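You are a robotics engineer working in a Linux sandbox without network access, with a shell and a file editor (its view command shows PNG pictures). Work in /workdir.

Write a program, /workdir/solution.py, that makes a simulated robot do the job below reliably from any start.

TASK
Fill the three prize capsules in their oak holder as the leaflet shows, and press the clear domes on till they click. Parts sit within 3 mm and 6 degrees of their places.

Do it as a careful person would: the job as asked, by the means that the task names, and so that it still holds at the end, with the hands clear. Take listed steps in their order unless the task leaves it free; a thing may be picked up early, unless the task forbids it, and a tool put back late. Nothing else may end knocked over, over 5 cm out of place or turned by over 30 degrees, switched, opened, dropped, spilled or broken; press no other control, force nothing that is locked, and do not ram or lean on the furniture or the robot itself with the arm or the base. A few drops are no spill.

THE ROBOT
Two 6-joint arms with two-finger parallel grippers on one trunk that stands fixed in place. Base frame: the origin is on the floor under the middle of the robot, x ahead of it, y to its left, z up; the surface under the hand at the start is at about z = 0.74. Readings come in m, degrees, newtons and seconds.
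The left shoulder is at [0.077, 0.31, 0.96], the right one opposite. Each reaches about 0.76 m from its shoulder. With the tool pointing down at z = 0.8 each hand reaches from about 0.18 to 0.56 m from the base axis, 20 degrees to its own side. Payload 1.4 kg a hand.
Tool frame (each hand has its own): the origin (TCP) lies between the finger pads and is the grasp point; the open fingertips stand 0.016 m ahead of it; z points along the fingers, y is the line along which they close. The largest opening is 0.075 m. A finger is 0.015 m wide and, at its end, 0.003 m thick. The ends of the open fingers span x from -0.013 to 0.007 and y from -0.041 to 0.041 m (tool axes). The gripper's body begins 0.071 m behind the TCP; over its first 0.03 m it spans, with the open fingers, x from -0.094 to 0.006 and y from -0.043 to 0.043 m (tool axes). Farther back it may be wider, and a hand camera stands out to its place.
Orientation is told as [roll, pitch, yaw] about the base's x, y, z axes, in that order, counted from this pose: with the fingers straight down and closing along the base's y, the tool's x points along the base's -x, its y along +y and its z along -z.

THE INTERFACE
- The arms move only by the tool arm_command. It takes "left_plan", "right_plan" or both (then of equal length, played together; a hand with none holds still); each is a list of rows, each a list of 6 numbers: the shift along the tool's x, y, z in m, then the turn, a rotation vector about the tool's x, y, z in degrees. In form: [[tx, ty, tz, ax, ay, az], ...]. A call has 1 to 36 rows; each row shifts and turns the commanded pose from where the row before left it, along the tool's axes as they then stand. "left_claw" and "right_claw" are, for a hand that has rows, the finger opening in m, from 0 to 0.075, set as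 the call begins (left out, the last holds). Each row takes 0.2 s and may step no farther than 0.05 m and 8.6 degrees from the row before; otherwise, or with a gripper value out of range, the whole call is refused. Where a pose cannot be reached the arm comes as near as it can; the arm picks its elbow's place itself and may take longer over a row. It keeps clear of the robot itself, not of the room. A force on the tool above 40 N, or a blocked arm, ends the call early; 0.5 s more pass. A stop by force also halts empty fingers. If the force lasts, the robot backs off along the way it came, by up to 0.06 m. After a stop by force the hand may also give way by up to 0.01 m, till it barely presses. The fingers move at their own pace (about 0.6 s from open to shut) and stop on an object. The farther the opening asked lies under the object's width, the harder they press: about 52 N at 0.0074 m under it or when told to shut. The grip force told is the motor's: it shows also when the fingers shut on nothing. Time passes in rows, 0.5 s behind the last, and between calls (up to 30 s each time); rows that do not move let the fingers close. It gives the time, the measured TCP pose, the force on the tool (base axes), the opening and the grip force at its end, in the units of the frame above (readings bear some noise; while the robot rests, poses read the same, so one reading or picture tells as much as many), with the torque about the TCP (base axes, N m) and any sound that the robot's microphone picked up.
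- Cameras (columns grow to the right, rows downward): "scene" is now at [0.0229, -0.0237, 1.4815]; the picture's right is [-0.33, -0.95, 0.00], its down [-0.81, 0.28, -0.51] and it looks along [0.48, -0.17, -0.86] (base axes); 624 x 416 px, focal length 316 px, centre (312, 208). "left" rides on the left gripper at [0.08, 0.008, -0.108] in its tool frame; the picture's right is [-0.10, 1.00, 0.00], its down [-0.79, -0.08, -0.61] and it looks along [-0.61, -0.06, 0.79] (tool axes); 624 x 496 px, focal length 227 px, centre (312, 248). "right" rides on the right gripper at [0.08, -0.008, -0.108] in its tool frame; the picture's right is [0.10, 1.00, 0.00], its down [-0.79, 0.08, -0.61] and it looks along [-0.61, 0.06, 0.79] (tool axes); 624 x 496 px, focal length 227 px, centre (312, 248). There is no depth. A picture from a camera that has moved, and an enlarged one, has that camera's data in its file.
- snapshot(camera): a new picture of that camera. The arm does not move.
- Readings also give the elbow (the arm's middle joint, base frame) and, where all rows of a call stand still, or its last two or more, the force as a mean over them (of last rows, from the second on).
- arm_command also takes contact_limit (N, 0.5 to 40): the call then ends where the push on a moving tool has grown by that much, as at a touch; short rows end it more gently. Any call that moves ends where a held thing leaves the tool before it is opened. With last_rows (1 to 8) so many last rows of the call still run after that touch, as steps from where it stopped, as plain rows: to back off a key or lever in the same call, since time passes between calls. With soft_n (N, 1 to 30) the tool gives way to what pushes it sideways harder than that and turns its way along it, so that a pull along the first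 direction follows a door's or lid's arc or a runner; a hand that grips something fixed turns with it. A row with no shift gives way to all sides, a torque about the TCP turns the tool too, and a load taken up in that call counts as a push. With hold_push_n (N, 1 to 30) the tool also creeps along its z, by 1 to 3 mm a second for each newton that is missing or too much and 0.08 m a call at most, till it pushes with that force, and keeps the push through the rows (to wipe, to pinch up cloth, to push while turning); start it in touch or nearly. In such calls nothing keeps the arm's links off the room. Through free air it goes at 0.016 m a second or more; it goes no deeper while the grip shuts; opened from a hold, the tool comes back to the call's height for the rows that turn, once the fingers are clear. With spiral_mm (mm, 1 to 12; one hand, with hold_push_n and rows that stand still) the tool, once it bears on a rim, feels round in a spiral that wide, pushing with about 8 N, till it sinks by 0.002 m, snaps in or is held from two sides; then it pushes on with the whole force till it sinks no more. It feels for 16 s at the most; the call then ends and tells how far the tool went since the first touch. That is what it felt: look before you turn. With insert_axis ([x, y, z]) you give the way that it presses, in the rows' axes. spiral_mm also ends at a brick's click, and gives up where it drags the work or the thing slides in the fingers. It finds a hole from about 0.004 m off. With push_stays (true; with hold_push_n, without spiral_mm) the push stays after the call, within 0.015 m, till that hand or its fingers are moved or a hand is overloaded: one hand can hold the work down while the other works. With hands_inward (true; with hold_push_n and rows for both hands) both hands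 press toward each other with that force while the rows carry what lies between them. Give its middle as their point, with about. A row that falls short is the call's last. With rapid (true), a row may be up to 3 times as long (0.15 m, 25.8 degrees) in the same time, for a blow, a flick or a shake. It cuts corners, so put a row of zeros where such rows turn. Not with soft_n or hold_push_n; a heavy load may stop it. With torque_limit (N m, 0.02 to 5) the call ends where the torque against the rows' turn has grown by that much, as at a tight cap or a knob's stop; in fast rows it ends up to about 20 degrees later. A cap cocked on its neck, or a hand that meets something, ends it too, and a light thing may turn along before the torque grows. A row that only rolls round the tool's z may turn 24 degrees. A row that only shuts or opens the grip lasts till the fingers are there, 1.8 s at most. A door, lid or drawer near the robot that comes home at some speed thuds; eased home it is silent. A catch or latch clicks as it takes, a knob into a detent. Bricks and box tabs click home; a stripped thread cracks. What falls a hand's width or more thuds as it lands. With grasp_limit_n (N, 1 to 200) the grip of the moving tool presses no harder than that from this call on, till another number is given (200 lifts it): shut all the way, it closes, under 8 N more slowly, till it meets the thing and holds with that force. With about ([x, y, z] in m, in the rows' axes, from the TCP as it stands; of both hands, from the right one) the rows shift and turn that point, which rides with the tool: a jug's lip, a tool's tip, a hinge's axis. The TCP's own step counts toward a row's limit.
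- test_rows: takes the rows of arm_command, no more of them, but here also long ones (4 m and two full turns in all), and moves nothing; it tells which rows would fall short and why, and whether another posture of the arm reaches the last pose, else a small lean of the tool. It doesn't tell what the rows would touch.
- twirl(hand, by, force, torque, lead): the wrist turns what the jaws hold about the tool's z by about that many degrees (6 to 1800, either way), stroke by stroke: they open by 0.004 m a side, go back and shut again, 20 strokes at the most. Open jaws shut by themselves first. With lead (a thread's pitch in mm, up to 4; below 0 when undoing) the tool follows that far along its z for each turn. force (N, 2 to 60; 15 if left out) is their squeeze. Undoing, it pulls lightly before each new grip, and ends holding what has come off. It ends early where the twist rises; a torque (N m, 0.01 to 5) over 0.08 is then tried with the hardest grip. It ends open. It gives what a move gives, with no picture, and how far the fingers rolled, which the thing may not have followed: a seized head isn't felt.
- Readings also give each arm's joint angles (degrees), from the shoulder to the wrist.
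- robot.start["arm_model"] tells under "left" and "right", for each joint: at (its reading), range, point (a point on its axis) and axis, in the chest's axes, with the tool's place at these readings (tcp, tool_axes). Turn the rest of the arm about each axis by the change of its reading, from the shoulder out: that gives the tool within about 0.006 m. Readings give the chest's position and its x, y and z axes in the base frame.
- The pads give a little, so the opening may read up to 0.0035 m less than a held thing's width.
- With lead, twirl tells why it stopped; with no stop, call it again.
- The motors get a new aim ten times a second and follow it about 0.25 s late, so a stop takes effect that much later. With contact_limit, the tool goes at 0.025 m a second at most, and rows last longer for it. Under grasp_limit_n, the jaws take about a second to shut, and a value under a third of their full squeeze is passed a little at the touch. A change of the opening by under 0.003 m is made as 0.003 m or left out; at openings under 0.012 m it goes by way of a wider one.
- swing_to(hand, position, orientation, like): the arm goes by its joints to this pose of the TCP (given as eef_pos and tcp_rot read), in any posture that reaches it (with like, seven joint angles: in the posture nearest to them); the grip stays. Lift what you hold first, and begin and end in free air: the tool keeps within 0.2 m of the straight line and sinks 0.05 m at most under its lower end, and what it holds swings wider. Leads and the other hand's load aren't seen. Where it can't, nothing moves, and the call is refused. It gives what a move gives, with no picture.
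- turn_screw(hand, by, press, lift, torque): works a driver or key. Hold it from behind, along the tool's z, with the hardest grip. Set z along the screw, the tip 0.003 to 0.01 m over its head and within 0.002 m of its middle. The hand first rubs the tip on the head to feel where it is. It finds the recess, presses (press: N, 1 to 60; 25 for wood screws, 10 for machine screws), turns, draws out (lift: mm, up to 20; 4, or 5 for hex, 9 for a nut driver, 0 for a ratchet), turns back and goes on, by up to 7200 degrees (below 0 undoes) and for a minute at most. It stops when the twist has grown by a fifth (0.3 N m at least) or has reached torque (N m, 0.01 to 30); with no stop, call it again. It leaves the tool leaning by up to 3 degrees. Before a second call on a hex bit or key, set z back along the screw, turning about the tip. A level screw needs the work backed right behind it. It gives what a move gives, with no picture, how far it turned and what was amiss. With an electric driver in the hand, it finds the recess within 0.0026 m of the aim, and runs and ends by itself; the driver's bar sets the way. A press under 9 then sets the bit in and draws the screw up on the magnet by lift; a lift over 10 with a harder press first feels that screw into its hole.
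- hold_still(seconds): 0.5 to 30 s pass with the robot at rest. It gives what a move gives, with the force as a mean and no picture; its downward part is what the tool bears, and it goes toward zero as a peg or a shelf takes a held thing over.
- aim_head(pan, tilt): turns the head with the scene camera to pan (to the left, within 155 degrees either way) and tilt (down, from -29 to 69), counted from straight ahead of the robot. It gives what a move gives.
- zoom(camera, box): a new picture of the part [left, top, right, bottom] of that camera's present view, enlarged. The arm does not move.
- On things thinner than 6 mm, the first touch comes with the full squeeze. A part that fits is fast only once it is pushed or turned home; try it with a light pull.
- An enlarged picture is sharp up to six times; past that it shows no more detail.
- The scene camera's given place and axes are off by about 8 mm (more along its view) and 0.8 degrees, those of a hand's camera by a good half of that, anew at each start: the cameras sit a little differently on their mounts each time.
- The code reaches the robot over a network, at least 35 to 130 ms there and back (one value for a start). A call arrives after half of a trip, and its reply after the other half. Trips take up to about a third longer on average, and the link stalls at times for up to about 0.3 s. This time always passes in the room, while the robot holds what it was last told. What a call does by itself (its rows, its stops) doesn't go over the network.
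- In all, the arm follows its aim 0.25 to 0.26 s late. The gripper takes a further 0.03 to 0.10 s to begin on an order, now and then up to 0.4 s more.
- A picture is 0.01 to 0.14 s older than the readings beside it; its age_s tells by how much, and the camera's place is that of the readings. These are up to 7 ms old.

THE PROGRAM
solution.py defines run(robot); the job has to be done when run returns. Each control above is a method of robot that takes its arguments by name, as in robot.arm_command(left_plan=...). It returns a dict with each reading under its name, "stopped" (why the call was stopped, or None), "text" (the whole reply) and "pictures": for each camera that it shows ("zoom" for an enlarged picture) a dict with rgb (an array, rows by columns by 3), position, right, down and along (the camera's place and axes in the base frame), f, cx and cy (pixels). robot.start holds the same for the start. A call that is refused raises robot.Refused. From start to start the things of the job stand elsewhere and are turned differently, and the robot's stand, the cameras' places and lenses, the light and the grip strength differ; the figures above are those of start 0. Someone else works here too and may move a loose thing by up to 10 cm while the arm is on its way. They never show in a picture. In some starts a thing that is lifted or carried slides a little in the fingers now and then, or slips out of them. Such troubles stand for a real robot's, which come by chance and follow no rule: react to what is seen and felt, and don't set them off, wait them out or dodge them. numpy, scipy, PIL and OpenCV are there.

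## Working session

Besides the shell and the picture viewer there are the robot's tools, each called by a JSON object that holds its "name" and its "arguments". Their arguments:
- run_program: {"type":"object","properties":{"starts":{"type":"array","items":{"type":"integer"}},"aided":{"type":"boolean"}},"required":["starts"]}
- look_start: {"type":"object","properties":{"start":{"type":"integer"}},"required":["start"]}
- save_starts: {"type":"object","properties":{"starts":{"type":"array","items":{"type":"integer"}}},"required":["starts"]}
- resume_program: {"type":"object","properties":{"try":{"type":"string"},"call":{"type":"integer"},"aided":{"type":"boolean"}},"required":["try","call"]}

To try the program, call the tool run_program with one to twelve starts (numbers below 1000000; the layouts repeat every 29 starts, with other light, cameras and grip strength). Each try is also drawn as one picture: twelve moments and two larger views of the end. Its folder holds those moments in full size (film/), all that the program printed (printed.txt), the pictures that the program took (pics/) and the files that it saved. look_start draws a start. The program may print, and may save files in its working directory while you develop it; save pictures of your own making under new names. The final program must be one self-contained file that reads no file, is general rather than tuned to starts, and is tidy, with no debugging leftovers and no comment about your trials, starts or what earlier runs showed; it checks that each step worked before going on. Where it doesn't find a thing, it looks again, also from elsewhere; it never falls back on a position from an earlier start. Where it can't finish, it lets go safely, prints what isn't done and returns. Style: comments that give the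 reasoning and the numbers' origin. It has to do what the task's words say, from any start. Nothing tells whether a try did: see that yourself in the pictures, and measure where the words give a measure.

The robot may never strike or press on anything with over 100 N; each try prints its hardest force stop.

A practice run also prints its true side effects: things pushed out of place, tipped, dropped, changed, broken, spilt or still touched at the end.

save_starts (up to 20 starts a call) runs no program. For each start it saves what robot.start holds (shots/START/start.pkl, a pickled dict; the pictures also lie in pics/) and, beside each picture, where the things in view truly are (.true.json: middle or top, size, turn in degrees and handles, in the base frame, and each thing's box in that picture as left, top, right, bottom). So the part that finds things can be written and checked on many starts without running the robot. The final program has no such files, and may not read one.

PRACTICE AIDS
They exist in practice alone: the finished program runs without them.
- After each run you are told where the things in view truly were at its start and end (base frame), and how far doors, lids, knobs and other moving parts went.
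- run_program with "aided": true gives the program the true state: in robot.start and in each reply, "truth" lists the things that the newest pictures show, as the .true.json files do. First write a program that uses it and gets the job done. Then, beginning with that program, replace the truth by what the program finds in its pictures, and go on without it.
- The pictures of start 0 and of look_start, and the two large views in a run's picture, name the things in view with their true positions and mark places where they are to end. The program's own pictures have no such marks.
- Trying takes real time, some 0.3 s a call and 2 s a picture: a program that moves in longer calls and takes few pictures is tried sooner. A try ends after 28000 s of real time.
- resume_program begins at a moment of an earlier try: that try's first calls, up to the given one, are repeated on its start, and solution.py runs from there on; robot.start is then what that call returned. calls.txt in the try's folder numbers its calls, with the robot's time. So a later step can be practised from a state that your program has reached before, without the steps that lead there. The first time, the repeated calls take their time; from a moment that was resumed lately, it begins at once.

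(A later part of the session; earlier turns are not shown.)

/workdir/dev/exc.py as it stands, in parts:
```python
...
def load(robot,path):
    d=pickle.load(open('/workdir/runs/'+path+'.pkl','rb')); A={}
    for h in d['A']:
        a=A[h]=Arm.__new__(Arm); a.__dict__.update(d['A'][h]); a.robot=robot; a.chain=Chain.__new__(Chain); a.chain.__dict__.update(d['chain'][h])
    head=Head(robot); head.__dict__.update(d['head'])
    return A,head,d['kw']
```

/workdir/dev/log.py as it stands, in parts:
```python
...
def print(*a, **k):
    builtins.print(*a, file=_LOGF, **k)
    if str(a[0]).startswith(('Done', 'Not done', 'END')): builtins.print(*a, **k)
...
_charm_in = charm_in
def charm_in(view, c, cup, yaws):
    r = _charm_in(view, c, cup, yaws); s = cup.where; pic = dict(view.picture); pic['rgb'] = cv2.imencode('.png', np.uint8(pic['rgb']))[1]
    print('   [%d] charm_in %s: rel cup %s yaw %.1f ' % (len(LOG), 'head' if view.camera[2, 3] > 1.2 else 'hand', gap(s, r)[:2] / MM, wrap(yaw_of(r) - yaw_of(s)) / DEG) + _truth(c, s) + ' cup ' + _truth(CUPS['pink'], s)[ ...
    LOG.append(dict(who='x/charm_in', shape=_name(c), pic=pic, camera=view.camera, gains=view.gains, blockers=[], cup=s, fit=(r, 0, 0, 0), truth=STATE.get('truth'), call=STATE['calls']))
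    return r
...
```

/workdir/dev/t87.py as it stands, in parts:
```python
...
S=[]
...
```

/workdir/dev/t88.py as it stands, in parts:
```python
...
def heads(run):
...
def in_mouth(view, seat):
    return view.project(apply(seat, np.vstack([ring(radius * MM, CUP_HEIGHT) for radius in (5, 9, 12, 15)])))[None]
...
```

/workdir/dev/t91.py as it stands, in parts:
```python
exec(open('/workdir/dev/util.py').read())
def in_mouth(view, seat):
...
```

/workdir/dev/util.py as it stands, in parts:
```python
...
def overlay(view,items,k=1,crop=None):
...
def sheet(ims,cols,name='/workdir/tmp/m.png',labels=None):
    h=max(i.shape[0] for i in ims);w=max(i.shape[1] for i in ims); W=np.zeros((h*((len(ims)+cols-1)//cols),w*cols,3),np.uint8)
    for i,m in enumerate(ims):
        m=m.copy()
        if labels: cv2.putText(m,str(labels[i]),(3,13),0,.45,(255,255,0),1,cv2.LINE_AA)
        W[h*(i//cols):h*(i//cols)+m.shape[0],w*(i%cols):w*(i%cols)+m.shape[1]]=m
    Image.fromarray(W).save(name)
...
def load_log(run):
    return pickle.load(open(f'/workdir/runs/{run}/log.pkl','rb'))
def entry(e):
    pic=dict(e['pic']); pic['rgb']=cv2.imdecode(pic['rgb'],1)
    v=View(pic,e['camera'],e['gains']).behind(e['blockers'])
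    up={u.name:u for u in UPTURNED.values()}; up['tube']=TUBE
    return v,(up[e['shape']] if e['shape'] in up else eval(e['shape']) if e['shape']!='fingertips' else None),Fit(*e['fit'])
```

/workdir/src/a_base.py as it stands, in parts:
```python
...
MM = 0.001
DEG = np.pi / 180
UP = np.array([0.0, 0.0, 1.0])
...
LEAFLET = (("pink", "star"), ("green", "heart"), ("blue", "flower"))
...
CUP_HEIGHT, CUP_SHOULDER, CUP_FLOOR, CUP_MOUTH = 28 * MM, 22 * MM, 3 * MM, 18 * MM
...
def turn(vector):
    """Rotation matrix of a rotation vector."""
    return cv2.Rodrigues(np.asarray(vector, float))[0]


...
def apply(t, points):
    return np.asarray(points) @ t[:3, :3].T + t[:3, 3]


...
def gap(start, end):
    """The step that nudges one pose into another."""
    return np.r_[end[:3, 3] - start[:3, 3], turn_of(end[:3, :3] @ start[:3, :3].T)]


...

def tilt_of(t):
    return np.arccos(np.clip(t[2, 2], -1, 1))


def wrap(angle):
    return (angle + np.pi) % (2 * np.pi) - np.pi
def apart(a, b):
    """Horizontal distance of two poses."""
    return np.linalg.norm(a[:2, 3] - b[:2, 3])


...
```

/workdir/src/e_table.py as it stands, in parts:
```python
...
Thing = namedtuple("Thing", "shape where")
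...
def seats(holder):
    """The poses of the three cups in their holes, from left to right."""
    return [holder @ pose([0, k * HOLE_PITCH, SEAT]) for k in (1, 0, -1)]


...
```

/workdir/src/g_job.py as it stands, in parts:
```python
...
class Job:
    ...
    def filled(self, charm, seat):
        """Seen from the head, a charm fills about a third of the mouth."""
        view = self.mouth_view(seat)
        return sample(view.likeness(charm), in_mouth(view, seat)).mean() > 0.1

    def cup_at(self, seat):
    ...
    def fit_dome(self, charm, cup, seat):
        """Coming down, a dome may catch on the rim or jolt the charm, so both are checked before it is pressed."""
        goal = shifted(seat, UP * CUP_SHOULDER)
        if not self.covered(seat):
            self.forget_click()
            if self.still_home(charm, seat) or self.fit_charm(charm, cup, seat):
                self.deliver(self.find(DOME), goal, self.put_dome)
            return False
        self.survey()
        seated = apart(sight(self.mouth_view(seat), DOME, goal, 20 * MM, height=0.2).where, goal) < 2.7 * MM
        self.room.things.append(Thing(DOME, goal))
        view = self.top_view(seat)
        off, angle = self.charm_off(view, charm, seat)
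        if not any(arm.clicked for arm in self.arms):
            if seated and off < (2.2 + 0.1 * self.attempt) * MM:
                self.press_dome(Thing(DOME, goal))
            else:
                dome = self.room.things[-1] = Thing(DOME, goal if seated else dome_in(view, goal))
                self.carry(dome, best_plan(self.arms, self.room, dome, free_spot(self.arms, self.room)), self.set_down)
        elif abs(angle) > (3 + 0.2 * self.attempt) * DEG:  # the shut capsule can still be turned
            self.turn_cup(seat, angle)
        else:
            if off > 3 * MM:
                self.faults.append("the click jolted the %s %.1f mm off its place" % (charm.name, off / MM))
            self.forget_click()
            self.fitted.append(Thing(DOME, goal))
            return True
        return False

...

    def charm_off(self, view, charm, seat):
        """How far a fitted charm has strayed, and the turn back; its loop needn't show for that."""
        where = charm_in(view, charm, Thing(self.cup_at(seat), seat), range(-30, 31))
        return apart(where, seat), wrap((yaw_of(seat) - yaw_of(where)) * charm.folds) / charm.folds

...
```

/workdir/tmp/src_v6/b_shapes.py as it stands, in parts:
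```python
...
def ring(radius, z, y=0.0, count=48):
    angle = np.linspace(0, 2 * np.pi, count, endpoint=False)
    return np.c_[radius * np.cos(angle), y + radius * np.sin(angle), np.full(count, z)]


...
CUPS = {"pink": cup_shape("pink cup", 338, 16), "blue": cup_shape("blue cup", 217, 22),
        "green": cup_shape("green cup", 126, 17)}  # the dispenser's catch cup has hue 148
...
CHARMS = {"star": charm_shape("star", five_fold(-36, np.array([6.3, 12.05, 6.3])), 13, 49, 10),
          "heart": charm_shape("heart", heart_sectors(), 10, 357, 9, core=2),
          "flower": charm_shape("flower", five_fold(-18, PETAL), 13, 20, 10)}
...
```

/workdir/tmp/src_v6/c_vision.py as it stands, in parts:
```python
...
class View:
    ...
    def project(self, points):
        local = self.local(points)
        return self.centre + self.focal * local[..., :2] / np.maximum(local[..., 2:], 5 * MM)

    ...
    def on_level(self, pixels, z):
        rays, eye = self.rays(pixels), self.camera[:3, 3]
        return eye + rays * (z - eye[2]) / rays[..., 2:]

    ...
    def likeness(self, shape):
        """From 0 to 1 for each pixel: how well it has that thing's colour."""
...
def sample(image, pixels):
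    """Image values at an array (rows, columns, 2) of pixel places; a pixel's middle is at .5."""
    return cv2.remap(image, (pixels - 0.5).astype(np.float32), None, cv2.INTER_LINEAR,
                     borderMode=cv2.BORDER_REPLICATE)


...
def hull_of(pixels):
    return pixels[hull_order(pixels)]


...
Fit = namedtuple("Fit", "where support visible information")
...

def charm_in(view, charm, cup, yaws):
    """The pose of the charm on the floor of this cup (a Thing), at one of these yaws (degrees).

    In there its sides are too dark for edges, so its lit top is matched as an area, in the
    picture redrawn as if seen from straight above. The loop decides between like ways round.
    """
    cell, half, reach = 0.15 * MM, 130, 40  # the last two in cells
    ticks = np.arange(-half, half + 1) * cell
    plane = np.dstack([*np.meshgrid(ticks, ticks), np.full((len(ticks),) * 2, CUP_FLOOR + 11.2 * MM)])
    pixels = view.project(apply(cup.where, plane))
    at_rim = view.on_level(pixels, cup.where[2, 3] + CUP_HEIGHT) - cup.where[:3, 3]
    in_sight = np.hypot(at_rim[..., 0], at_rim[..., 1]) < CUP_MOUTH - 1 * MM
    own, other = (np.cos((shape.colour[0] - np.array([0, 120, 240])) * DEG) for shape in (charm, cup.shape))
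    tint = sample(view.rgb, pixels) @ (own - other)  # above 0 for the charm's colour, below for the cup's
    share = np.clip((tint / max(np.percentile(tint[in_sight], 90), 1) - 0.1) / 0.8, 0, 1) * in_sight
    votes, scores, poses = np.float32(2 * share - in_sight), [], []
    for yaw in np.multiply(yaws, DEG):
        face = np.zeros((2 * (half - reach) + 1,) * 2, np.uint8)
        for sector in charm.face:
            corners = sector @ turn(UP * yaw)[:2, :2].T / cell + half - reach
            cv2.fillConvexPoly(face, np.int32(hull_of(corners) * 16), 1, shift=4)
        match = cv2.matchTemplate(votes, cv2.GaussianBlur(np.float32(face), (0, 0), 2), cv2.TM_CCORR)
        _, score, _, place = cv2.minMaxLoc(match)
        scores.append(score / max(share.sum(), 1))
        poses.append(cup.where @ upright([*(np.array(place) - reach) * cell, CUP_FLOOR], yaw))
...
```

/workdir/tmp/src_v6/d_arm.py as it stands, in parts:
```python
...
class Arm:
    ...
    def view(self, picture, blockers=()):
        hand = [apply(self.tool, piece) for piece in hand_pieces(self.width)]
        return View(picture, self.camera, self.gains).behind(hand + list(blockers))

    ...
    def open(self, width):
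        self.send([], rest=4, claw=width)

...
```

```bash
cd /workdir && echo == 123; awk '/== fit_dome/{p=1} p' runs/068_start123/log.txt | grep -v "^   loop\|^survey\|  survey" | cut -c1-170 | head -60; echo == 126; awk '/== fit_charm/{p=1} p' runs/068_start126/log.txt | grep -E "achieve ==|Trying|!!|carry |settle -> False|charm_in|turn_cup|slide |filled|in_place ->" | cut -c1-130 | uniq | head -60
```

```text
== 123
achieve == fit_dome star pink cup   (call 600, t 1090, cpu 73)
EXC NoneType: None

   covered -> False 
   filled -> True
   [138] charm_in head: rel cup [ 0.9 -0.1] yaw -1.0  cup 
   still_home -> True
carry dome at [ 408. -391.  740.] put_dome right cost 0.8 lean 20 goal [462.   57.8] yaw 56  (call 605, t 1090, cpu 76)
   [139] reach_for/hover/sight dome sup 0.67 vis 1.00 off [-3.1  1.2  0.2  0.1  0.5  0. ] at [ 404.9 -389.8  740.2] yaw 0.0
   [140] hover/set_right/sight upturned dome sup 0.35 vis 1.00 off [-10.8   2.5  -2.3   0.1   1.3  -0. ] at [ 397.2 -388.5  737.7] yaw 0.0
   settle -> True n 0 miss [-0.  -0.6  0.4 -0.1 -0.2  0. ] F [-0.5, 1.0, -0.2]
   settle -> True n 1 miss [-0.3 -0.1 -0.6 -0.1  0.   0.1] F [0.2, 0.1, 0.4]
   close -> width 43.6
   [141] bring/held/in_hand dome sup 0.73 vis 0.89 off [-0.9  0.1 -2.   0.1  1.3 -0. ] at [-0.9  0.1 -2. ] yaw 14.7
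   [142] bring/held/in_hand dome sup 0.70 vis 0.89 off [-0.8  0.1 -2.   0.2 11.3 -0. ] at [-0.8  0.1 -2. ] yaw 14.6
   [143] bring/held/in_hand dome sup 0.72 vis 0.89 off [-0.9  0.1 -2.   0.1 -8.7 -0. ] at [-0.9  0.1 -2. ] yaw 14.7
   [144] carry/put_dome/see_holder holder sup 0.98 vis 0.35 off [ 0.3  1.2 -0.2 -0.  -0.1  0.2] at [463.1 -16.1 739.8] yaw 0.7
   settle -> True n 3 miss [-0.2 -0.4 -0.1 -0.1  0.1  0. ] F [0.9, 0.5, -0.2]
   [145] g/line_up/in_hand dome sup 0.80 vis 0.89 off [-0.9  0.1 -2.   0.   1.2 -0. ] at [-0.9  0.1 -2. ] yaw 14.7
   [146] g/line_up/in_hand dome sup 0.78 vis 0.89 off [-0.9  0.1 -2.1  0.1 11.2 -0. ] at [-0.9  0.1 -2.1] yaw 14.6
   [147] g/line_up/in_hand dome sup 0.80 vis 0.89 off [-0.9  0.1 -2.   0.  -8.8 -0. ] at [-0.9  0.1 -2. ] yaw 14.7
   [148] line_up/see_cup/sight pink cup sup 0.93 vis 1.00 off [ 1.1  0.4  0.8 -0.3 -0.1  0. ] at [463.1  58.2 751.8] yaw 0.5
   line_up -> goal moved [1.1 0.4 0.8]
   settle -> True n 3 miss [-0.2 -0.2  0.4  0.1  0.1  0.2] F [-0.2, -0.5, 0.8]
EXC NoneType: None

   covered -> True 
   [149] achieve/fit_dome/sight dome sup 0.70 vis 1.00 off [ 1.3 -0.6  0.3 -0.1 -0.2 -0. ] at [463.4  57.2 773.3] yaw 0.5
   [150] fit_dome/top_view/see_holder holder sup 1.00 vis 0.49 off [-0.6 -0.7 -0.1  0.   0.  -0.1] at [462.2 -17.9 739.9] yaw 0.5
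   [151] charm_in hand: rel cup [5.9 6.1] yaw 23.0  cup 
carry dome at [462.   57.8 773. ] set_down left cost 0.4 lean 20 goal [350.   0.] yaw -14  (call 642, t 1166, cpu 82)
   [152] reach_for/hover/see_holder holder sup 0.95 vis 0.51 off [ 0.7  1.  -0.1 -0.   0.2  0.1] at [463.4 -16.3 739.9] yaw 0.7
   settle -> True n 0 miss [ 0.2  0.5 -1.3 -0.  -0.2 -0.2] F [0.2, 0.0, 0.2]
   settle -> True n 3 miss [-0.3 -0.4  0.8  0.  -0.  -0.2] F [-0.8, 0.8, 0.1]
   settle -> True n 1 miss [-0.2  0.2  0.3 -0.   0.1  0.2] F [-1.4, 0.3, 0.3]
   close -> width 43.6
   [153] bring/held/in_hand dome sup 0.48 vis 0.86 off [ 0.2 -0.3  2.5 -0.6 -0.5 -0. ] at [ 0.2 -0.3  2.5] yaw 31.6
   [154] bring/held/in_hand dome sup 0.47 vis 0.85 off [ 0.2 -0.3  2.5 -0.6  9.5 -0. ] at [ 0.2 -0.3  2.5] yaw 31.6
   [155] bring/held/in_hand dome sup 0.48 vis 0.86 off [  0.2  -0.3   2.5  -0.6 -10.5  -0. ] at [ 0.2 -0.3  2.5] yaw 31.5
   settle -> True n 1 miss [ 0.6 -0.6  0.7 -0.1  0.1 -0.1] F [-0.8, 0.7, 0.5]
   settle -> True n 2 miss [-0.2  0.2 -0.  -0.2 -0.2 -0.1] F [1.0, -0.8, -0.9]
EXC NoneType: None

   covered -> False 
   filled -> True
   [156] charm_in head: rel cup [-0.8  1.5] yaw -5.0  cup 
   still_home -> False
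   [157] g/in_place/sight pink cup sup 0.90 vis 1.00 off [-0.5  1.  -0.3  0.2  0.5  0. ] at [461.5  58.7 750.7] yaw 0.5
   in_place -> True  cup 
   filled -> True
   [158] fit_charm/top_view/see_holder holder sup 0.67 vis 0.70 off [-0.4  4.8  0.1  0.1  0.1 -0. ] at [462.3 -12.4 740.1] yaw 0.5
   [159] way_home/see_cup/sight pink cup sup 0.96 vis 1.00 off [-0.3 -4.9  0.5  0.8 -0.1  0. ] at [461.7  52.8 751.5] yaw 0.5
   [160] charm_in hand: rel cup [-0.2  0.9] yaw -5.0  cup 
slide [ 0.2 -0.9] pink cup  (call 676, t 1228, cpu 84)
   [161] slide/hover/see_holder holder sup 0.70 vis 0.72 off [ 0.9  0.7  0.1 -0.   0.   0.1] at [463.7 -16.6 740.1] yaw 0.6
   settle -> True n 1 miss [-0.6 -0.2 -0.9  0.1  0.4 -0.2] F [0.2, 0.3, -0.2]
   settle -> True n 2 miss [-0.5 -0.4 -0.2  0.1  0.2  0.1] F [0.7, 0.4, 0.6]
   [162] fit_charm/top_view/see_holder holder sup 0.67 vis 0.66 off [-0.4 -0.1 -0.2 -0.  -0.1 -0.1] at [462.3 -17.3 739.8] yaw 0.5
   [163] way_home/see_cup/sight pink cup sup 0.96 vis 1.00 off [-0.  -0.7  0.3  0.9  0.2  0. ] at [462.   57.1 751.3] yaw 0.5
   [164] charm_in hand: rel cup [-0.4  0.5] yaw -5.0  cup 
== 126
achieve == fit_charm star pink cup   (call 145, t 268, cpu 36)
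   in_place -> True  cup 
   filled -> False
carry star at [355.8 323.8 740. ] put_charm left cost 1.4 lean 16 goal [506.7 210. ] yaw 3  (call 150, t 268, cpu 39)
   in_place -> True  cup 
   filled -> False
Trying again: no star shows
   in_place -> True  cup 
   filled -> False
Trying again: no star shows
   in_place -> True  cup 
   filled -> False
Trying again: no star shows
   in_place -> True  cup 
   filled -> False
Trying again: no star shows
   in_place -> True  cup 
   filled -> False
Trying again: no star shows
   in_place -> True  cup 
   filled -> False
Trying again: no star shows
   in_place -> True  cup 
   filled -> False
Trying again: no star shows
   in_place -> True  cup 
   filled -> False
Trying again: no star shows
   in_place -> True  cup 
   filled -> False
Trying again: no star shows
   in_place -> True  cup 
   filled -> False
Trying again: no star shows
   in_place -> True  cup 
   filled -> False
Trying again: no star shows
   in_place -> True  cup 
   filled -> False
Trying again: no star shows
   in_place -> True  cup 
   filled -> False
Trying again: no star shows
   in_place -> True  cup 
   filled -> False
Trying again: no star shows
achieve == withdraw   (call 489, t 1017, cpu 167)
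```

```bash
cd /workdir && export OMP_NUM_THREADS=1 OPENBLAS_NUM_THREADS=1 && grep -E "charm_in|covered" runs/068_start123/log.txt | awk '/covered -> True/{c=1;next} /covered/{c=0;next} c{print}' | cut -c1-70; cat > dev/t92.py <<'E'
exec(open('/workdir/dev/t88.py').read().split("if __name__")[0])
ims=[];lab=[]
L=load_log('068_start123')
for i,e in enumerate(L):
    if i>140 and e['who']=='x/charm_in' and e['camera'][2,3]<1.2 and len(ims)<4:
        v,sh,f=entry(e)
        if np.median(sample(v.chroma,in_mouth(v,e['cup'])))<.4: ims+=[overlay(v,[],.6),overlay(v,[(sh,f.where)],.6)]; lab+=[i,i]
holder,H=heads('068_start126'); S=seats(holder)
for n,k,v in H:
    if k==0:
        m=sample(v.likeness(CHARMS['star']),in_mouth(v,S[0])).mean(); print(n,'%.3f'%m,end='; ')
        last=v
ims.append(overlay(last,[],3,(S[0][:3,3]+UP*.02,297)));lab.append('126')
v=last; P=in_mouth(v,S[0]); print(); print(np.round(sample(v.hue,P))[0,:96]); print(np.round(sample(v.chroma,P),2)[0,:96])
sheet(ims,3,labels=lab)
E
python3 dev/t92.py
```

```text
   [151] charm_in hand: rel cup [5.9 6.1] yaw 23.0  cup 
   [183] charm_in hand: rel cup [5.9 6.1] yaw 28.0  cup 
   [201] charm_in hand: rel cup [5.9 6.1] yaw -48.0  cup 
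   [253] charm_in hand: rel cup [5.9 6.1] yaw 24.0  cup 
   [271] charm_in hand: rel cup [5.9 6.1] yaw -48.0  cup 
   [303] charm_in hand: rel cup [5.9 6.1] yaw 15.0  cup 
   [321] charm_in hand: rel cup [5.9 6.1] yaw 13.0  cup 
67 0.000; 101 0.000; 175 0.000; 176 0.000; 210 0.091; 211 0.092; 235 0.090; 236 0.092; 259 0.090; 260 0.092; 283 0.090; 284 0.092; 308 0.091; 309 0.092; 332 0.090; 333 0.092; 356 0.091; 357 0.092; 381 0.091; 382 0.092; 404 0.090; 405 0.092; 427 0.091; 428 0.092; 450 0.091; 451 0.092; 474 0.090; 475 0.093; 497 0.091; 498 0.092; 521 0.090; 522 0.092; 
[ -5.  -6.  -6.  -7.  -7.  -8.  -7.  -7.  -8.  -8.  -8.  -8.  -8.  -8.  -8.  -8.  -8.  -9. -10. -10. -10. -10. -11. -12. -13. -13. -13. -10.   2.  15.  23.  24.  20.  10.   3.  -1.  -2.  -3.  -2.
  -2.  -3.  -3.  -3.  -3.  -3.  -4.  -4.  -4.  -4.  -4.  -5.  -5.  -6.  -6.  -7.  -7.  -9.  -9.  -9. -10. -10. -10. -10. -10. -10.  -9. -10. -11. -13. -15. -15.  -9.   2.  18.  38.  44.  44.  41.
  29.  18.   9.  -1.  -2.  -2.  -1.  -2.  -2.  -2.  -3.  -3.  -3.  -2.  -2.  -2.  -2.  -3.]
[0.73 0.73 0.71 0.7  0.69 0.67 0.68 0.68 0.68 0.68 0.67 0.67 0.67 0.68 0.68 0.68 0.68 0.68 0.68 0.69 0.7  0.7  0.67 0.63 0.61 0.6  0.6  0.61 0.65 0.62 0.49 0.46 0.53 0.61 0.7  0.7  0.7  0.72 0.74
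 0.75 0.75 0.74 0.73 0.73 0.73 0.74 0.73 0.73 0.73 0.73 0.72 0.71 0.7  0.68 0.69 0.67 0.68 0.66 0.66 0.66 0.66 0.66 0.67 0.67 0.66 0.66 0.67 0.68 0.66 0.6  0.6  0.61 0.6  0.61 0.61 0.67 0.68 0.66
 0.6  0.38 0.53 0.51 0.56 0.65 0.7  0.72 0.74 0.74 0.73 0.73 0.73 0.73 0.74 0.74 0.74 0.74]
```

View /workdir/tmp/m.png

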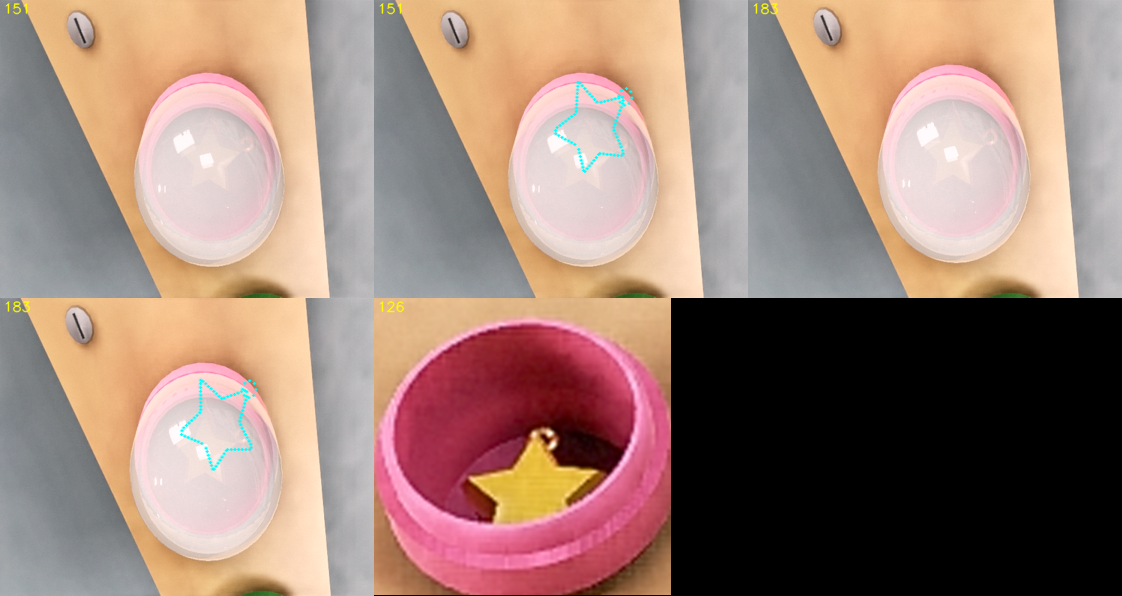

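```bash
cd /workdir && export OMP_NUM_THREADS=1 OPENBLAS_NUM_THREADS=1 && cat > dev/t93.py <<'E'
exec(open('/workdir/dev/util.py').read())
import os
def in_mouth(view, seat):
    return view.project(apply(seat, np.vstack([ring(radius * MM, CUP_HEIGHT) for radius in (5, 9, 12, 15)])))[None]
D=[]
for run in sorted(r for r in os.listdir('runs') if r[:3] in ('064','065','066','067','068')):
    if not os.path.exists(f'runs/{run}/log.pkl'): continue
    L=load_log(run); bare={}
    for i,e in enumerate(L):
        if e['who']=='x/charm_in' and e['camera'][2,3]<1.2:
            v,sh,f=entry(e); s=e['cup']
            dome=L[i-2]['shape']=='DOME' and 'fit_dome/sight' in L[i-2]['who']
            if not dome: bare[sh.name]=gap(s,f.where); continue
            if apart(Fit(*L[i-2]['fit']).where,s)>3*MM: continue
            T=[t for t in e['truth'] or [] if sh.name in t['name']]
            D.append(dict(run=run,i=i,e=e,head=L[i-2],bare=bare.get(sh.name),truth=T[0] if T else None,name=sh.name))
pickle.dump(D,open('tmp/domeviews.pkl','wb'));print(len(D))
E
python3 dev/t93.py; cat > dev/t94.py <<'E'
exec(open('/workdir/dev/util.py').read())
D=pickle.load(open('tmp/domeviews.pkl','rb')); ims=[];lab=[]
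for d in D:
    v,charm,f=entry(d['e']); s=d['e']['cup']; cup=CUPS[{c:k for k,c in LEAFLET}[d['name']]]
    cell,half=.3*MM,60; t=np.arange(-half,half+1)*cell
    P=v.project(apply(s,np.dstack([*np.meshgrid(t,t),np.full((len(t),)*2,CUP_FLOOR+11.2*MM)])))
    own, other = (np.cos((shape.colour[0] - np.array([0, 120, 240])) * DEG) for shape in (charm, cup))
    tint=sample(v.rgb,P)@(own-other); tint=cv2.GaussianBlur(tint,(0,0),1); c=tint[20:-20,20:-20]; lo,hi=np.percentile(c,[5,95])
    ims.append(np.repeat(np.uint8(np.clip((tint-lo)/(hi-lo),0,1)*255)[...,None],3,2)); lab.append('%s %.0f/%.0f'%(d['run'][-3:],lo,hi))
sheet(ims,12,labels=lab)
E
python3 dev/t94.py
```

```text
85
```

View /workdir/tmp/m.png

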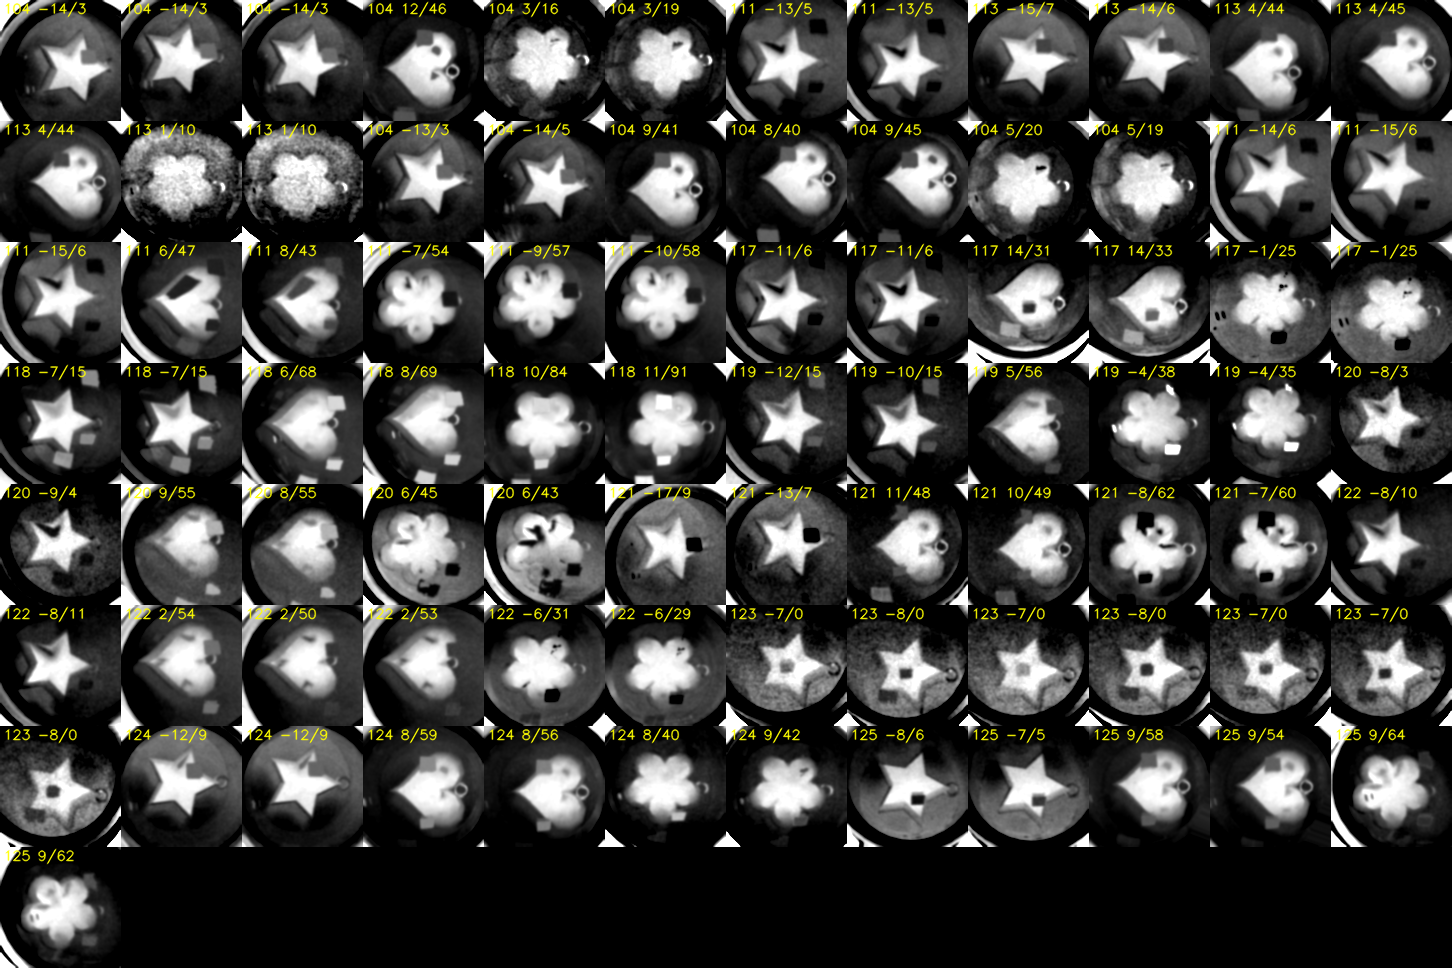

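```bash
cd /workdir && export OMP_NUM_THREADS=1 OPENBLAS_NUM_THREADS=1 && cat > dev/t95.py <<'E'
exec(open('/workdir/dev/util.py').read())
D=pickle.load(open('tmp/domeviews.pkl','rb'))
def est(view,charm,cup,mode):
    cell, half, reach = 0.15 * MM, 130, 40
    ticks = np.arange(-half, half + 1) * cell
    plane = np.dstack([*np.meshgrid(ticks, ticks), np.full((len(ticks),) * 2, CUP_FLOOR + 11.2 * MM)])
    pixels = view.project(apply(cup.where, plane))
    at_rim = view.on_level(pixels, cup.where[2, 3] + CUP_HEIGHT) - cup.where[:3, 3]
    in_sight = np.hypot(at_rim[..., 0], at_rim[..., 1]) < CUP_MOUTH - 1 * MM
    own, other = (np.cos((shape.colour[0] - np.array([0, 120, 240])) * DEG) for shape in (charm, cup.shape))
    tint = sample(view.rgb, pixels) @ (own - other)
    if mode[0]: tint=tint-np.percentile(tint[in_sight],mode[0])
    share = np.clip((tint / max(np.percentile(tint[in_sight], mode[1]), 1) - 0.1) / 0.8, 0, 1) * in_sight
    votes, scores, poses = np.float32(2 * share - in_sight), [], []
    for yaw in np.arange(-30,31)*DEG:
        face = np.zeros((2 * (half - reach) + 1,) * 2, np.uint8)
        for sector in charm.face:
            corners = sector @ turn(UP * yaw)[:2, :2].T / cell + half - reach
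            cv2.fillConvexPoly(face, np.int32(hull_of(corners) * 16), 1, shift=4)
        match = cv2.matchTemplate(votes, cv2.GaussianBlur(np.float32(face), (0, 0), 2), cv2.TM_CCORR)
        _, score, _, place = cv2.minMaxLoc(match)
        scores.append(score / face.sum()); poses.append([*(np.array(place) - reach) * cell/MM, yaw/DEG])
    k=np.argmax(scores); return np.r_[poses[k],scores[k]]
modes=[(0,90),(40,90),(50,90),(60,90),(60,95)]
R=[]
for d in D:
    v,charm,f=entry(d['e']); s=d['e']['cup']; cup=CUPS[{c:k for k,c in LEAFLET}[d['name']]]
    r=[est(v,charm,Thing(cup,s),m) for m in modes]; R.append(r)
    ref=d['truth']['yaw']+90 if d['truth'] else np.nan
    b=d['bare']/U if d['bare'] is not None else np.full(6,np.nan); b[5]=(b[5]+36)%72-36
    d['ref']=np.r_[b[:2],ref if d['truth'] else b[5]]
R=np.array(R); ref=np.array([d['ref'] for d in D]); un=np.array([d['run'][:3]=='068' for d in D])
for k,m in enumerate(modes):
    for name in CHARMS:
        n=np.array([d['name']==name for d in D]); e=R[:,k,:3]-ref
        p=np.hypot(*e[n&un,:2].T); y=np.abs(e[n,2]); y=y[~np.isnan(y)]
        print(m,name,'pos vs bare',np.percentile(p,[50,90,100]).round(1),'yaw',np.percentile(y,[50,90,100]).round(1),'score min %.2f'%R[n,k,3].min(), 'off max %.1f'%np.hypot(*R[n&un,k,:2].T).max())
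pickle.dump(R,open('tmp/R.pkl','wb'))
for d,r in zip(D,R):
    if d['run'][:3]=='068': print(d['run'][-3:],d['name'][:2],np.round(d['ref'],1),np.round(r[0][:3],1),np.round(r[3],2))
E
python3 dev/t95.py
```

```text
(0, 90) star pos vs bare [1.2 8.4 8.6] yaw [ 1. 24. 25.] score min -0.65 off max 8.5
(0, 90) heart pos vs bare [1.  1.6 2. ] yaw [1. 4. 6.] score min 0.58 off max 1.9
(0, 90) flower pos vs bare [0.9 1.5 2.3] yaw [0. 2. 3.] score min 0.64 off max 2.3
(40, 90) star pos vs bare [1.1 1.4 2.1] yaw [0. 2. 3.] score min 0.59 off max 2.1
(40, 90) heart pos vs bare [0.9 1.6 2. ] yaw [1. 4. 6.] score min 0.41 off max 2.0
(40, 90) flower pos vs bare [0.8 1.5 2.3] yaw [0. 2. 3.] score min 0.47 off max 2.3
(50, 90) star pos vs bare [1.1 1.4 2.1] yaw [0. 2. 3.] score min 0.56 off max 2.1
(50, 90) heart pos vs bare [0.9 1.6 2. ] yaw [1. 4. 6.] score min 0.40 off max 2.0
(50, 90) flower pos vs bare [0.9 1.5 2.3] yaw [0. 2. 3.] score min 0.37 off max 2.3
(60, 90) star pos vs bare [1.1 1.4 2. ] yaw [0. 2. 3.] score min 0.53 off max 2.1
(60, 90) heart pos vs bare [0.9 1.6 2. ] yaw [1. 4. 6.] score min 0.39 off max 2.0
(60, 90) flower pos vs bare [0.9 1.5 2.3] yaw [0. 2. 3.] score min 0.27 off max 2.4
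(60, 95) star pos vs bare [1.  1.4 1.9] yaw [0. 2. 3.] score min 0.38 off max 2.1
(60, 95) heart pos vs bare [0.9 1.6 2. ] yaw [1. 4. 6.] score min 0.32 off max 2.0
(60, 95) flower pos vs bare [0.9 1.5 2.3] yaw [0. 2. 3.] score min 0.08 off max 2.4
117 st [-0.4  0.1  0. ] [-0.7 -0.4 -2. ] [-0.75 -0.45 -2.    0.57]
117 st [-0.4  0.1  0. ] [-0.9 -0.3 -2. ] [-0.9  -0.3  -2.    0.57]
117 he [ 0.1 -0.5 -2. ] [-1.3 -1.3  4. ] [-1.35 -1.5   4.    0.51]
117 he [ 0.1 -0.5 -2. ] [-1.  -0.6  4. ] [-1.05 -0.6   4.    0.54]
117 fl [ 0.7 -0.  -1. ] [-0.6  0.6  0. ] [-0.6   0.6   0.    0.64]
117 fl [ 0.7 -0.  -1. ] [0.6 2.2 2. ] [0.75 2.25 2.   0.67]
118 st [-0.3 -0.   0. ] [-0.4 -0.7  0. ] [-0.45 -0.75  0.    0.76]
118 st [-0.3 -0.   0. ] [-1.2 -0.2  2. ] [-1.2   0.    2.    0.73]
118 he [ 0.5 -0.5 -1. ] [0.2 0.  1. ] [0.15 0.   1.   0.7 ]
118 he [ 0.5 -0.5 -1. ] [ 0.  -1.3  2. ] [ 0.15 -1.35  2.    0.72]
118 fl [-0.3 -0.   2. ] [-0.3  0.9  2. ] [-0.3   0.9   2.    0.85]
118 fl [-0.3 -0.   2. ] [0.2 0.6 2. ] [0.15 0.6  2.   0.83]
119 st [0.3 0.7 0. ] [ 0.6 -0.4  0. ] [ 0.6  -0.45  0.    0.67]
119 st [0.3 0.7 0. ] [-1.   0.6  0. ] [-1.05  0.6   0.    0.65]
119 he [-0.4  0.   0. ] [-1.5  0.9 -1. ] [-1.5   0.9  -1.    0.62]
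119 fl [ 0.6 -0.8  0. ] [ 1.  -0.4  0. ] [ 1.2  -0.45 -2.    0.69]
119 fl [ 0.6 -0.8  0. ] [ 0.7 -1.6 -2. ] [ 0.75 -1.65 -2.    0.68]
120 st [-0.7 -0.8  0. ] [-1.3 -1.5  0. ] [-1.35 -1.35  0.    0.68]
120 st [-0.7 -0.8  0. ] [-0.9 -0.9  0. ] [-0.9 -0.9  0.   0.6]
120 he [ 0.8 -0.3  0. ] [ 0.9 -0.9  2. ] [ 1.05 -1.05  3.    0.53]
120 he [ 0.8 -0.3  0. ] [-0.4  0.4  0. ] [-0.3   0.45  0.    0.58]
120 fl [ 0.3 -0.5 -1. ] [-0.6  0.2  0. ] [-0.6   0.15 -2.    0.62]
120 fl [ 0.3 -0.5 -1. ] [0.4 0.  0. ] [ 0.45 -0.15  2.    0.27]
121 st [ 0.8 -0.6 -2. ] [ 1.6  1.  -2. ] [ 1.5   0.45 -3.    0.53]
121 st [ 0.8 -0.6 -2. ] [ 1.2 -0.3 -2. ] [ 1.05 -0.6  -2.    0.57]
121 he [ 0.1 -0.1  0. ] [-0.3  0.3 -2. ] [-0.3   0.15 -1.    0.71]
121 he [ 0.1 -0.1  0. ] [ 0.3  1.2 -4. ] [ 0.3   1.2  -4.    0.71]
121 fl [-0.1  0.6  0. ] [-0.4  1.2  0. ] [-0.45  1.2   0.    0.6 ]
121 fl [-0.1  0.6  0. ] [-0.3  1.  -2. ] [-0.3   1.05 -2.    0.6 ]
122 st [-0.4  0.4  2. ] [-1.5 -0.3  2. ] [-1.5  -0.3   2.    0.65]
122 st [-0.4  0.4  2. ] [-1.5 -0.4  2. ] [-1.5  -0.45  2.    0.64]
122 he [ 0. -1.  0.] [-0.6 -1.5 -2. ] [-0.6  -1.5  -2.    0.61]
122 he [ 0. -1.  0.] [-0.9 -1.2 -4. ] [-0.75 -1.05 -4.    0.58]
122 he [ 0. -1.  0.] [-0.9 -1.   0. ] [-0.75 -0.9   0.    0.57]
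122 fl [-0.3 -0.   0. ] [-1.5  0.7  0. ] [-1.5   0.75  0.    0.64]
122 fl [-0.3 -0.   0. ] [-0.7  1.2  0. ] [-0.6   1.2   0.    0.67]
123 st [-0.1  0.3 -1. ] [ 6.  6. 24.] [ 1.05  0.3  -2.    0.68]
123 st [-0.6  0.6  0. ] [ 6.  6. 24.] [-0.15  1.8   0.    0.68]
123 st [-0.6  0.6  0. ] [ 6.  6. 24.] [-0.9   1.95  0.    0.73]
123 st [0.1 0.4 0. ] [ 6.  6. 24.] [0.3  1.2  0.   0.66]
123 st [0.1 0.4 0. ] [ 6.  6. 24.] [-0.75  1.65  0.    0.63]
123 st [ 0.7  0.4 -1. ] [ 6.  6. 18.] [0.   1.5  0.   0.69]
123 st [ 0.7  0.4 -1. ] [ 6.  6. 13.] [-0.9   1.5   2.    0.66]
124 st [-0.1 -0.6  1. ] [-0.2 -1.   2. ] [-0.3  -1.2   2.    0.63]
124 st [-0.1 -0.6  1. ] [ 0. -1.  2.] [-0.15 -1.2   2.    0.63]
124 he [-0.  -0.3 -2. ] [0.7 0.9 0. ] [0.75 0.9  0.   0.71]
124 he [-0.  -0.3 -2. ] [0.9 1.5 0. ] [0.9  1.5  0.   0.73]
124 fl [-0.3 -0.6  2. ] [-0.6 -0.3  2. ] [-0.6  -0.3   2.    0.77]
124 fl [-0.3 -0.6  2. ] [0.4 0.7 2. ] [0.45 0.75 2.   0.75]
125 st [ 0.3 -0.7  0. ] [ 1.  -0.2  2. ] [1.05 0.   2.   0.68]
125 st [ 0.3 -0.7  0. ] [0.7 0.2 2. ] [0.75 0.3  2.   0.69]
125 he [ 0.1 -0.5  1. ] [-0.2 -0.4  2. ] [-0.15 -0.45  2.    0.69]
125 he [ 0.1 -0.5  1. ] [ 0.3 -0.2  0. ] [ 0.3  -0.15  0.    0.68]
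125 fl [-0.1 -0.   0. ] [0.3 0.7 0. ] [0.3  0.75 0.   0.74]
125 fl [-0.1 -0.   0. ] [0.2 0.4 0. ] [0.15 0.45 0.   0.75]
```

```bash
cd /workdir && export OMP_NUM_THREADS=1 OPENBLAS_NUM_THREADS=1 && cat > dev/t96.py <<'E'
exec(open('/workdir/dev/t88.py').read().split("if __name__")[0])
import os
V={k:[] for k in range(3)};C=[];ims=[];lab=[]
for run in sorted(r for r in os.listdir('runs') if r[:3] in ('052','058','068')):
    try: holder,H=heads(run)
    except Exception as e: continue
    S=seats(holder); n0=0
    for n,k,v in H:
        if n-n0<3: continue
        n0=n
        P=in_mouth(v,S[k]); c=np.median(sample(v.chroma,P))
        if sample(v.likeness(CUPS[LEAFLET[k][0]]),v.project(apply(S[k],ring(20.5*MM,22*MM)))[None]).mean()<.3 and c>.33: continue
        C.append(c)
        if c<.33: continue
        m=sample(v.likeness(CHARMS[LEAFLET[k][1]]),P).mean(); V[k].append(m)
        if .004<m<.13 and len(ims)<24 and not (run.endswith('126') and n>215): ims.append(overlay(v,[],1.5,(S[k][:3,3]+UP*.02,150))); lab.append('%s %.3f'%(run[-3:],m))
for k in V: print(k,np.histogram(V[k],[0,.002,.005,.01,.02,.05,.1,.15,.2,1])[0])
print(np.histogram(C,[0,.1,.15,.2,.25,.3,.35,.4,.45,.5,1]))
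sheet(ims,8,labels=lab)
E
timeout 570 python3 dev/t96.py
```

```text
0 [33  0  0  0  0 14  6 86 12]
1 [29  0  0  0  0  0  0  1 83]
2 [ 31   0   0   0   0   0   0   0 127]
(array([154,  64,   0,   0,   0,   0,   0,   0,   0, 422]), array([0.  , 0.1 , 0.15, 0.2 , 0.25, 0.3 , 0.35, 0.4 , 0.45, 0.5 , 1.  ]))
```

View /workdir/tmp/m.png

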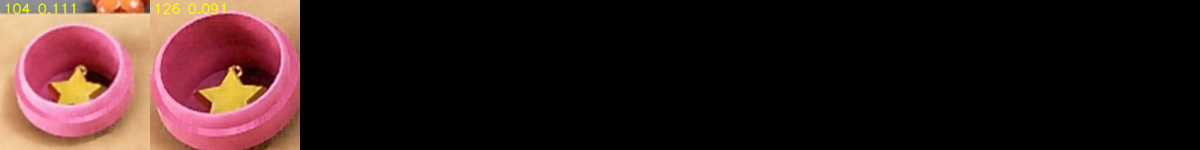

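```bash
cd /workdir && python3 - <<'E'
def edit(p,pairs):
    s=open(p).read()
    for a,b in pairs:
        assert s.count(a)==1,(p,a,s.count(a))
        s=s.replace(a,b)
    open(p,'w').write(s)
edit('src/c_vision.py',[
('def charm_in(view, charm, cup, yaws):','def charm_in(view, charm, cup, yaws, veiled=False):'),
('''for the charm's colour, below for the cup's
''','''for the charm's colour, below for the cup's
    if veiled:  # through a dome the colours are so faint that its own tint counts; over half in sight is cup
        tint -= np.percentile(tint[in_sight], 40)
'''),
])
edit('src/g_job.py',[
('''        """Seen from the head, a charm fills about a third of the mouth."""''',
 '''        """Seen from the head, a charm fills up to a third of the mouth, but the near wall may hide most of it."""'''),
('in_mouth(view, seat)).mean() > 0.1\n','in_mouth(view, seat)).mean() > 0.015\n'),
('''        off, angle = self.charm_off(view, charm, seat)
        if not any(arm.clicked for arm in self.arms):
            if seated and off < (2.2 + 0.1 * self.attempt) * MM:
''','''        off, angle = self.charm_off(view, charm, seat, veiled=True)
        if not any(arm.clicked for arm in self.arms):
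            # The charm is hard to see now, so it mustn't hold up the dome till no tries are left.
            if seated and (off < (2.3 + 0.1 * self.attempt) * MM or self.attempt > self.TRIES / 2):
'''),
('''        elif abs(angle) > (3 + 0.2 * self.attempt) * DEG:  # the shut capsule can still be turned
''','''        elif abs(angle) > (3 + 0.2 * self.attempt) * DEG and off < 4 * MM:  # the shut capsule can still be turned
'''),
('''"the click jolted the %s %.1f mm off its place"''','''"the %s shows %.1f mm off its place"'''),
('def charm_off(self, view, charm, seat):','def charm_off(self, view, charm, seat, veiled=False):'),
('range(-30, 31))','range(-30, 31), veiled)'),
])
edit('src/a_base.py',[('''def tilt_of(t):
    return np.arccos(np.clip(t[2, 2], -1, 1))


''','')])
edit('dev/log.py',[('def charm_in(view, c, cup, yaws):\n    r = _charm_in(view, c, cup, yaws)','def charm_in(view, c, cup, yaws, *veiled):\n    r = _charm_in(view, c, cup, yaws, *veiled)')])
E
grep -n "EXC" dev/log.py dev/exc.py | head; tail -12 dev/log.py | cut -c1-200
```

```text
dev/log.py:95:    if 'Trouble' not in tb.strip().split('\n')[-1]: print('EXC', tb); builtins.print('EXC', tb[-120:]) if not STATE.get('exc') else 0; STATE['exc'] = 1
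def run(robot):
    try: _run(Spy(robot))
    finally:
        print('END calls', STATE['calls'], 't', STATE.get('t'), 'cpu %.0f' % time.process_time()); pickle.dump(LOG, open('log.pkl', 'wb'))

import traceback
_let_go = Job.let_go
def let_go(j):
    tb = traceback.format_exc()
    if 'Trouble' not in tb.strip().split('\n')[-1]: print('EXC', tb); builtins.print('EXC', tb[-120:]) if not STATE.get('exc') else 0; STATE['exc'] = 1
    _let_go(j)
Job.let_go = let_go
```

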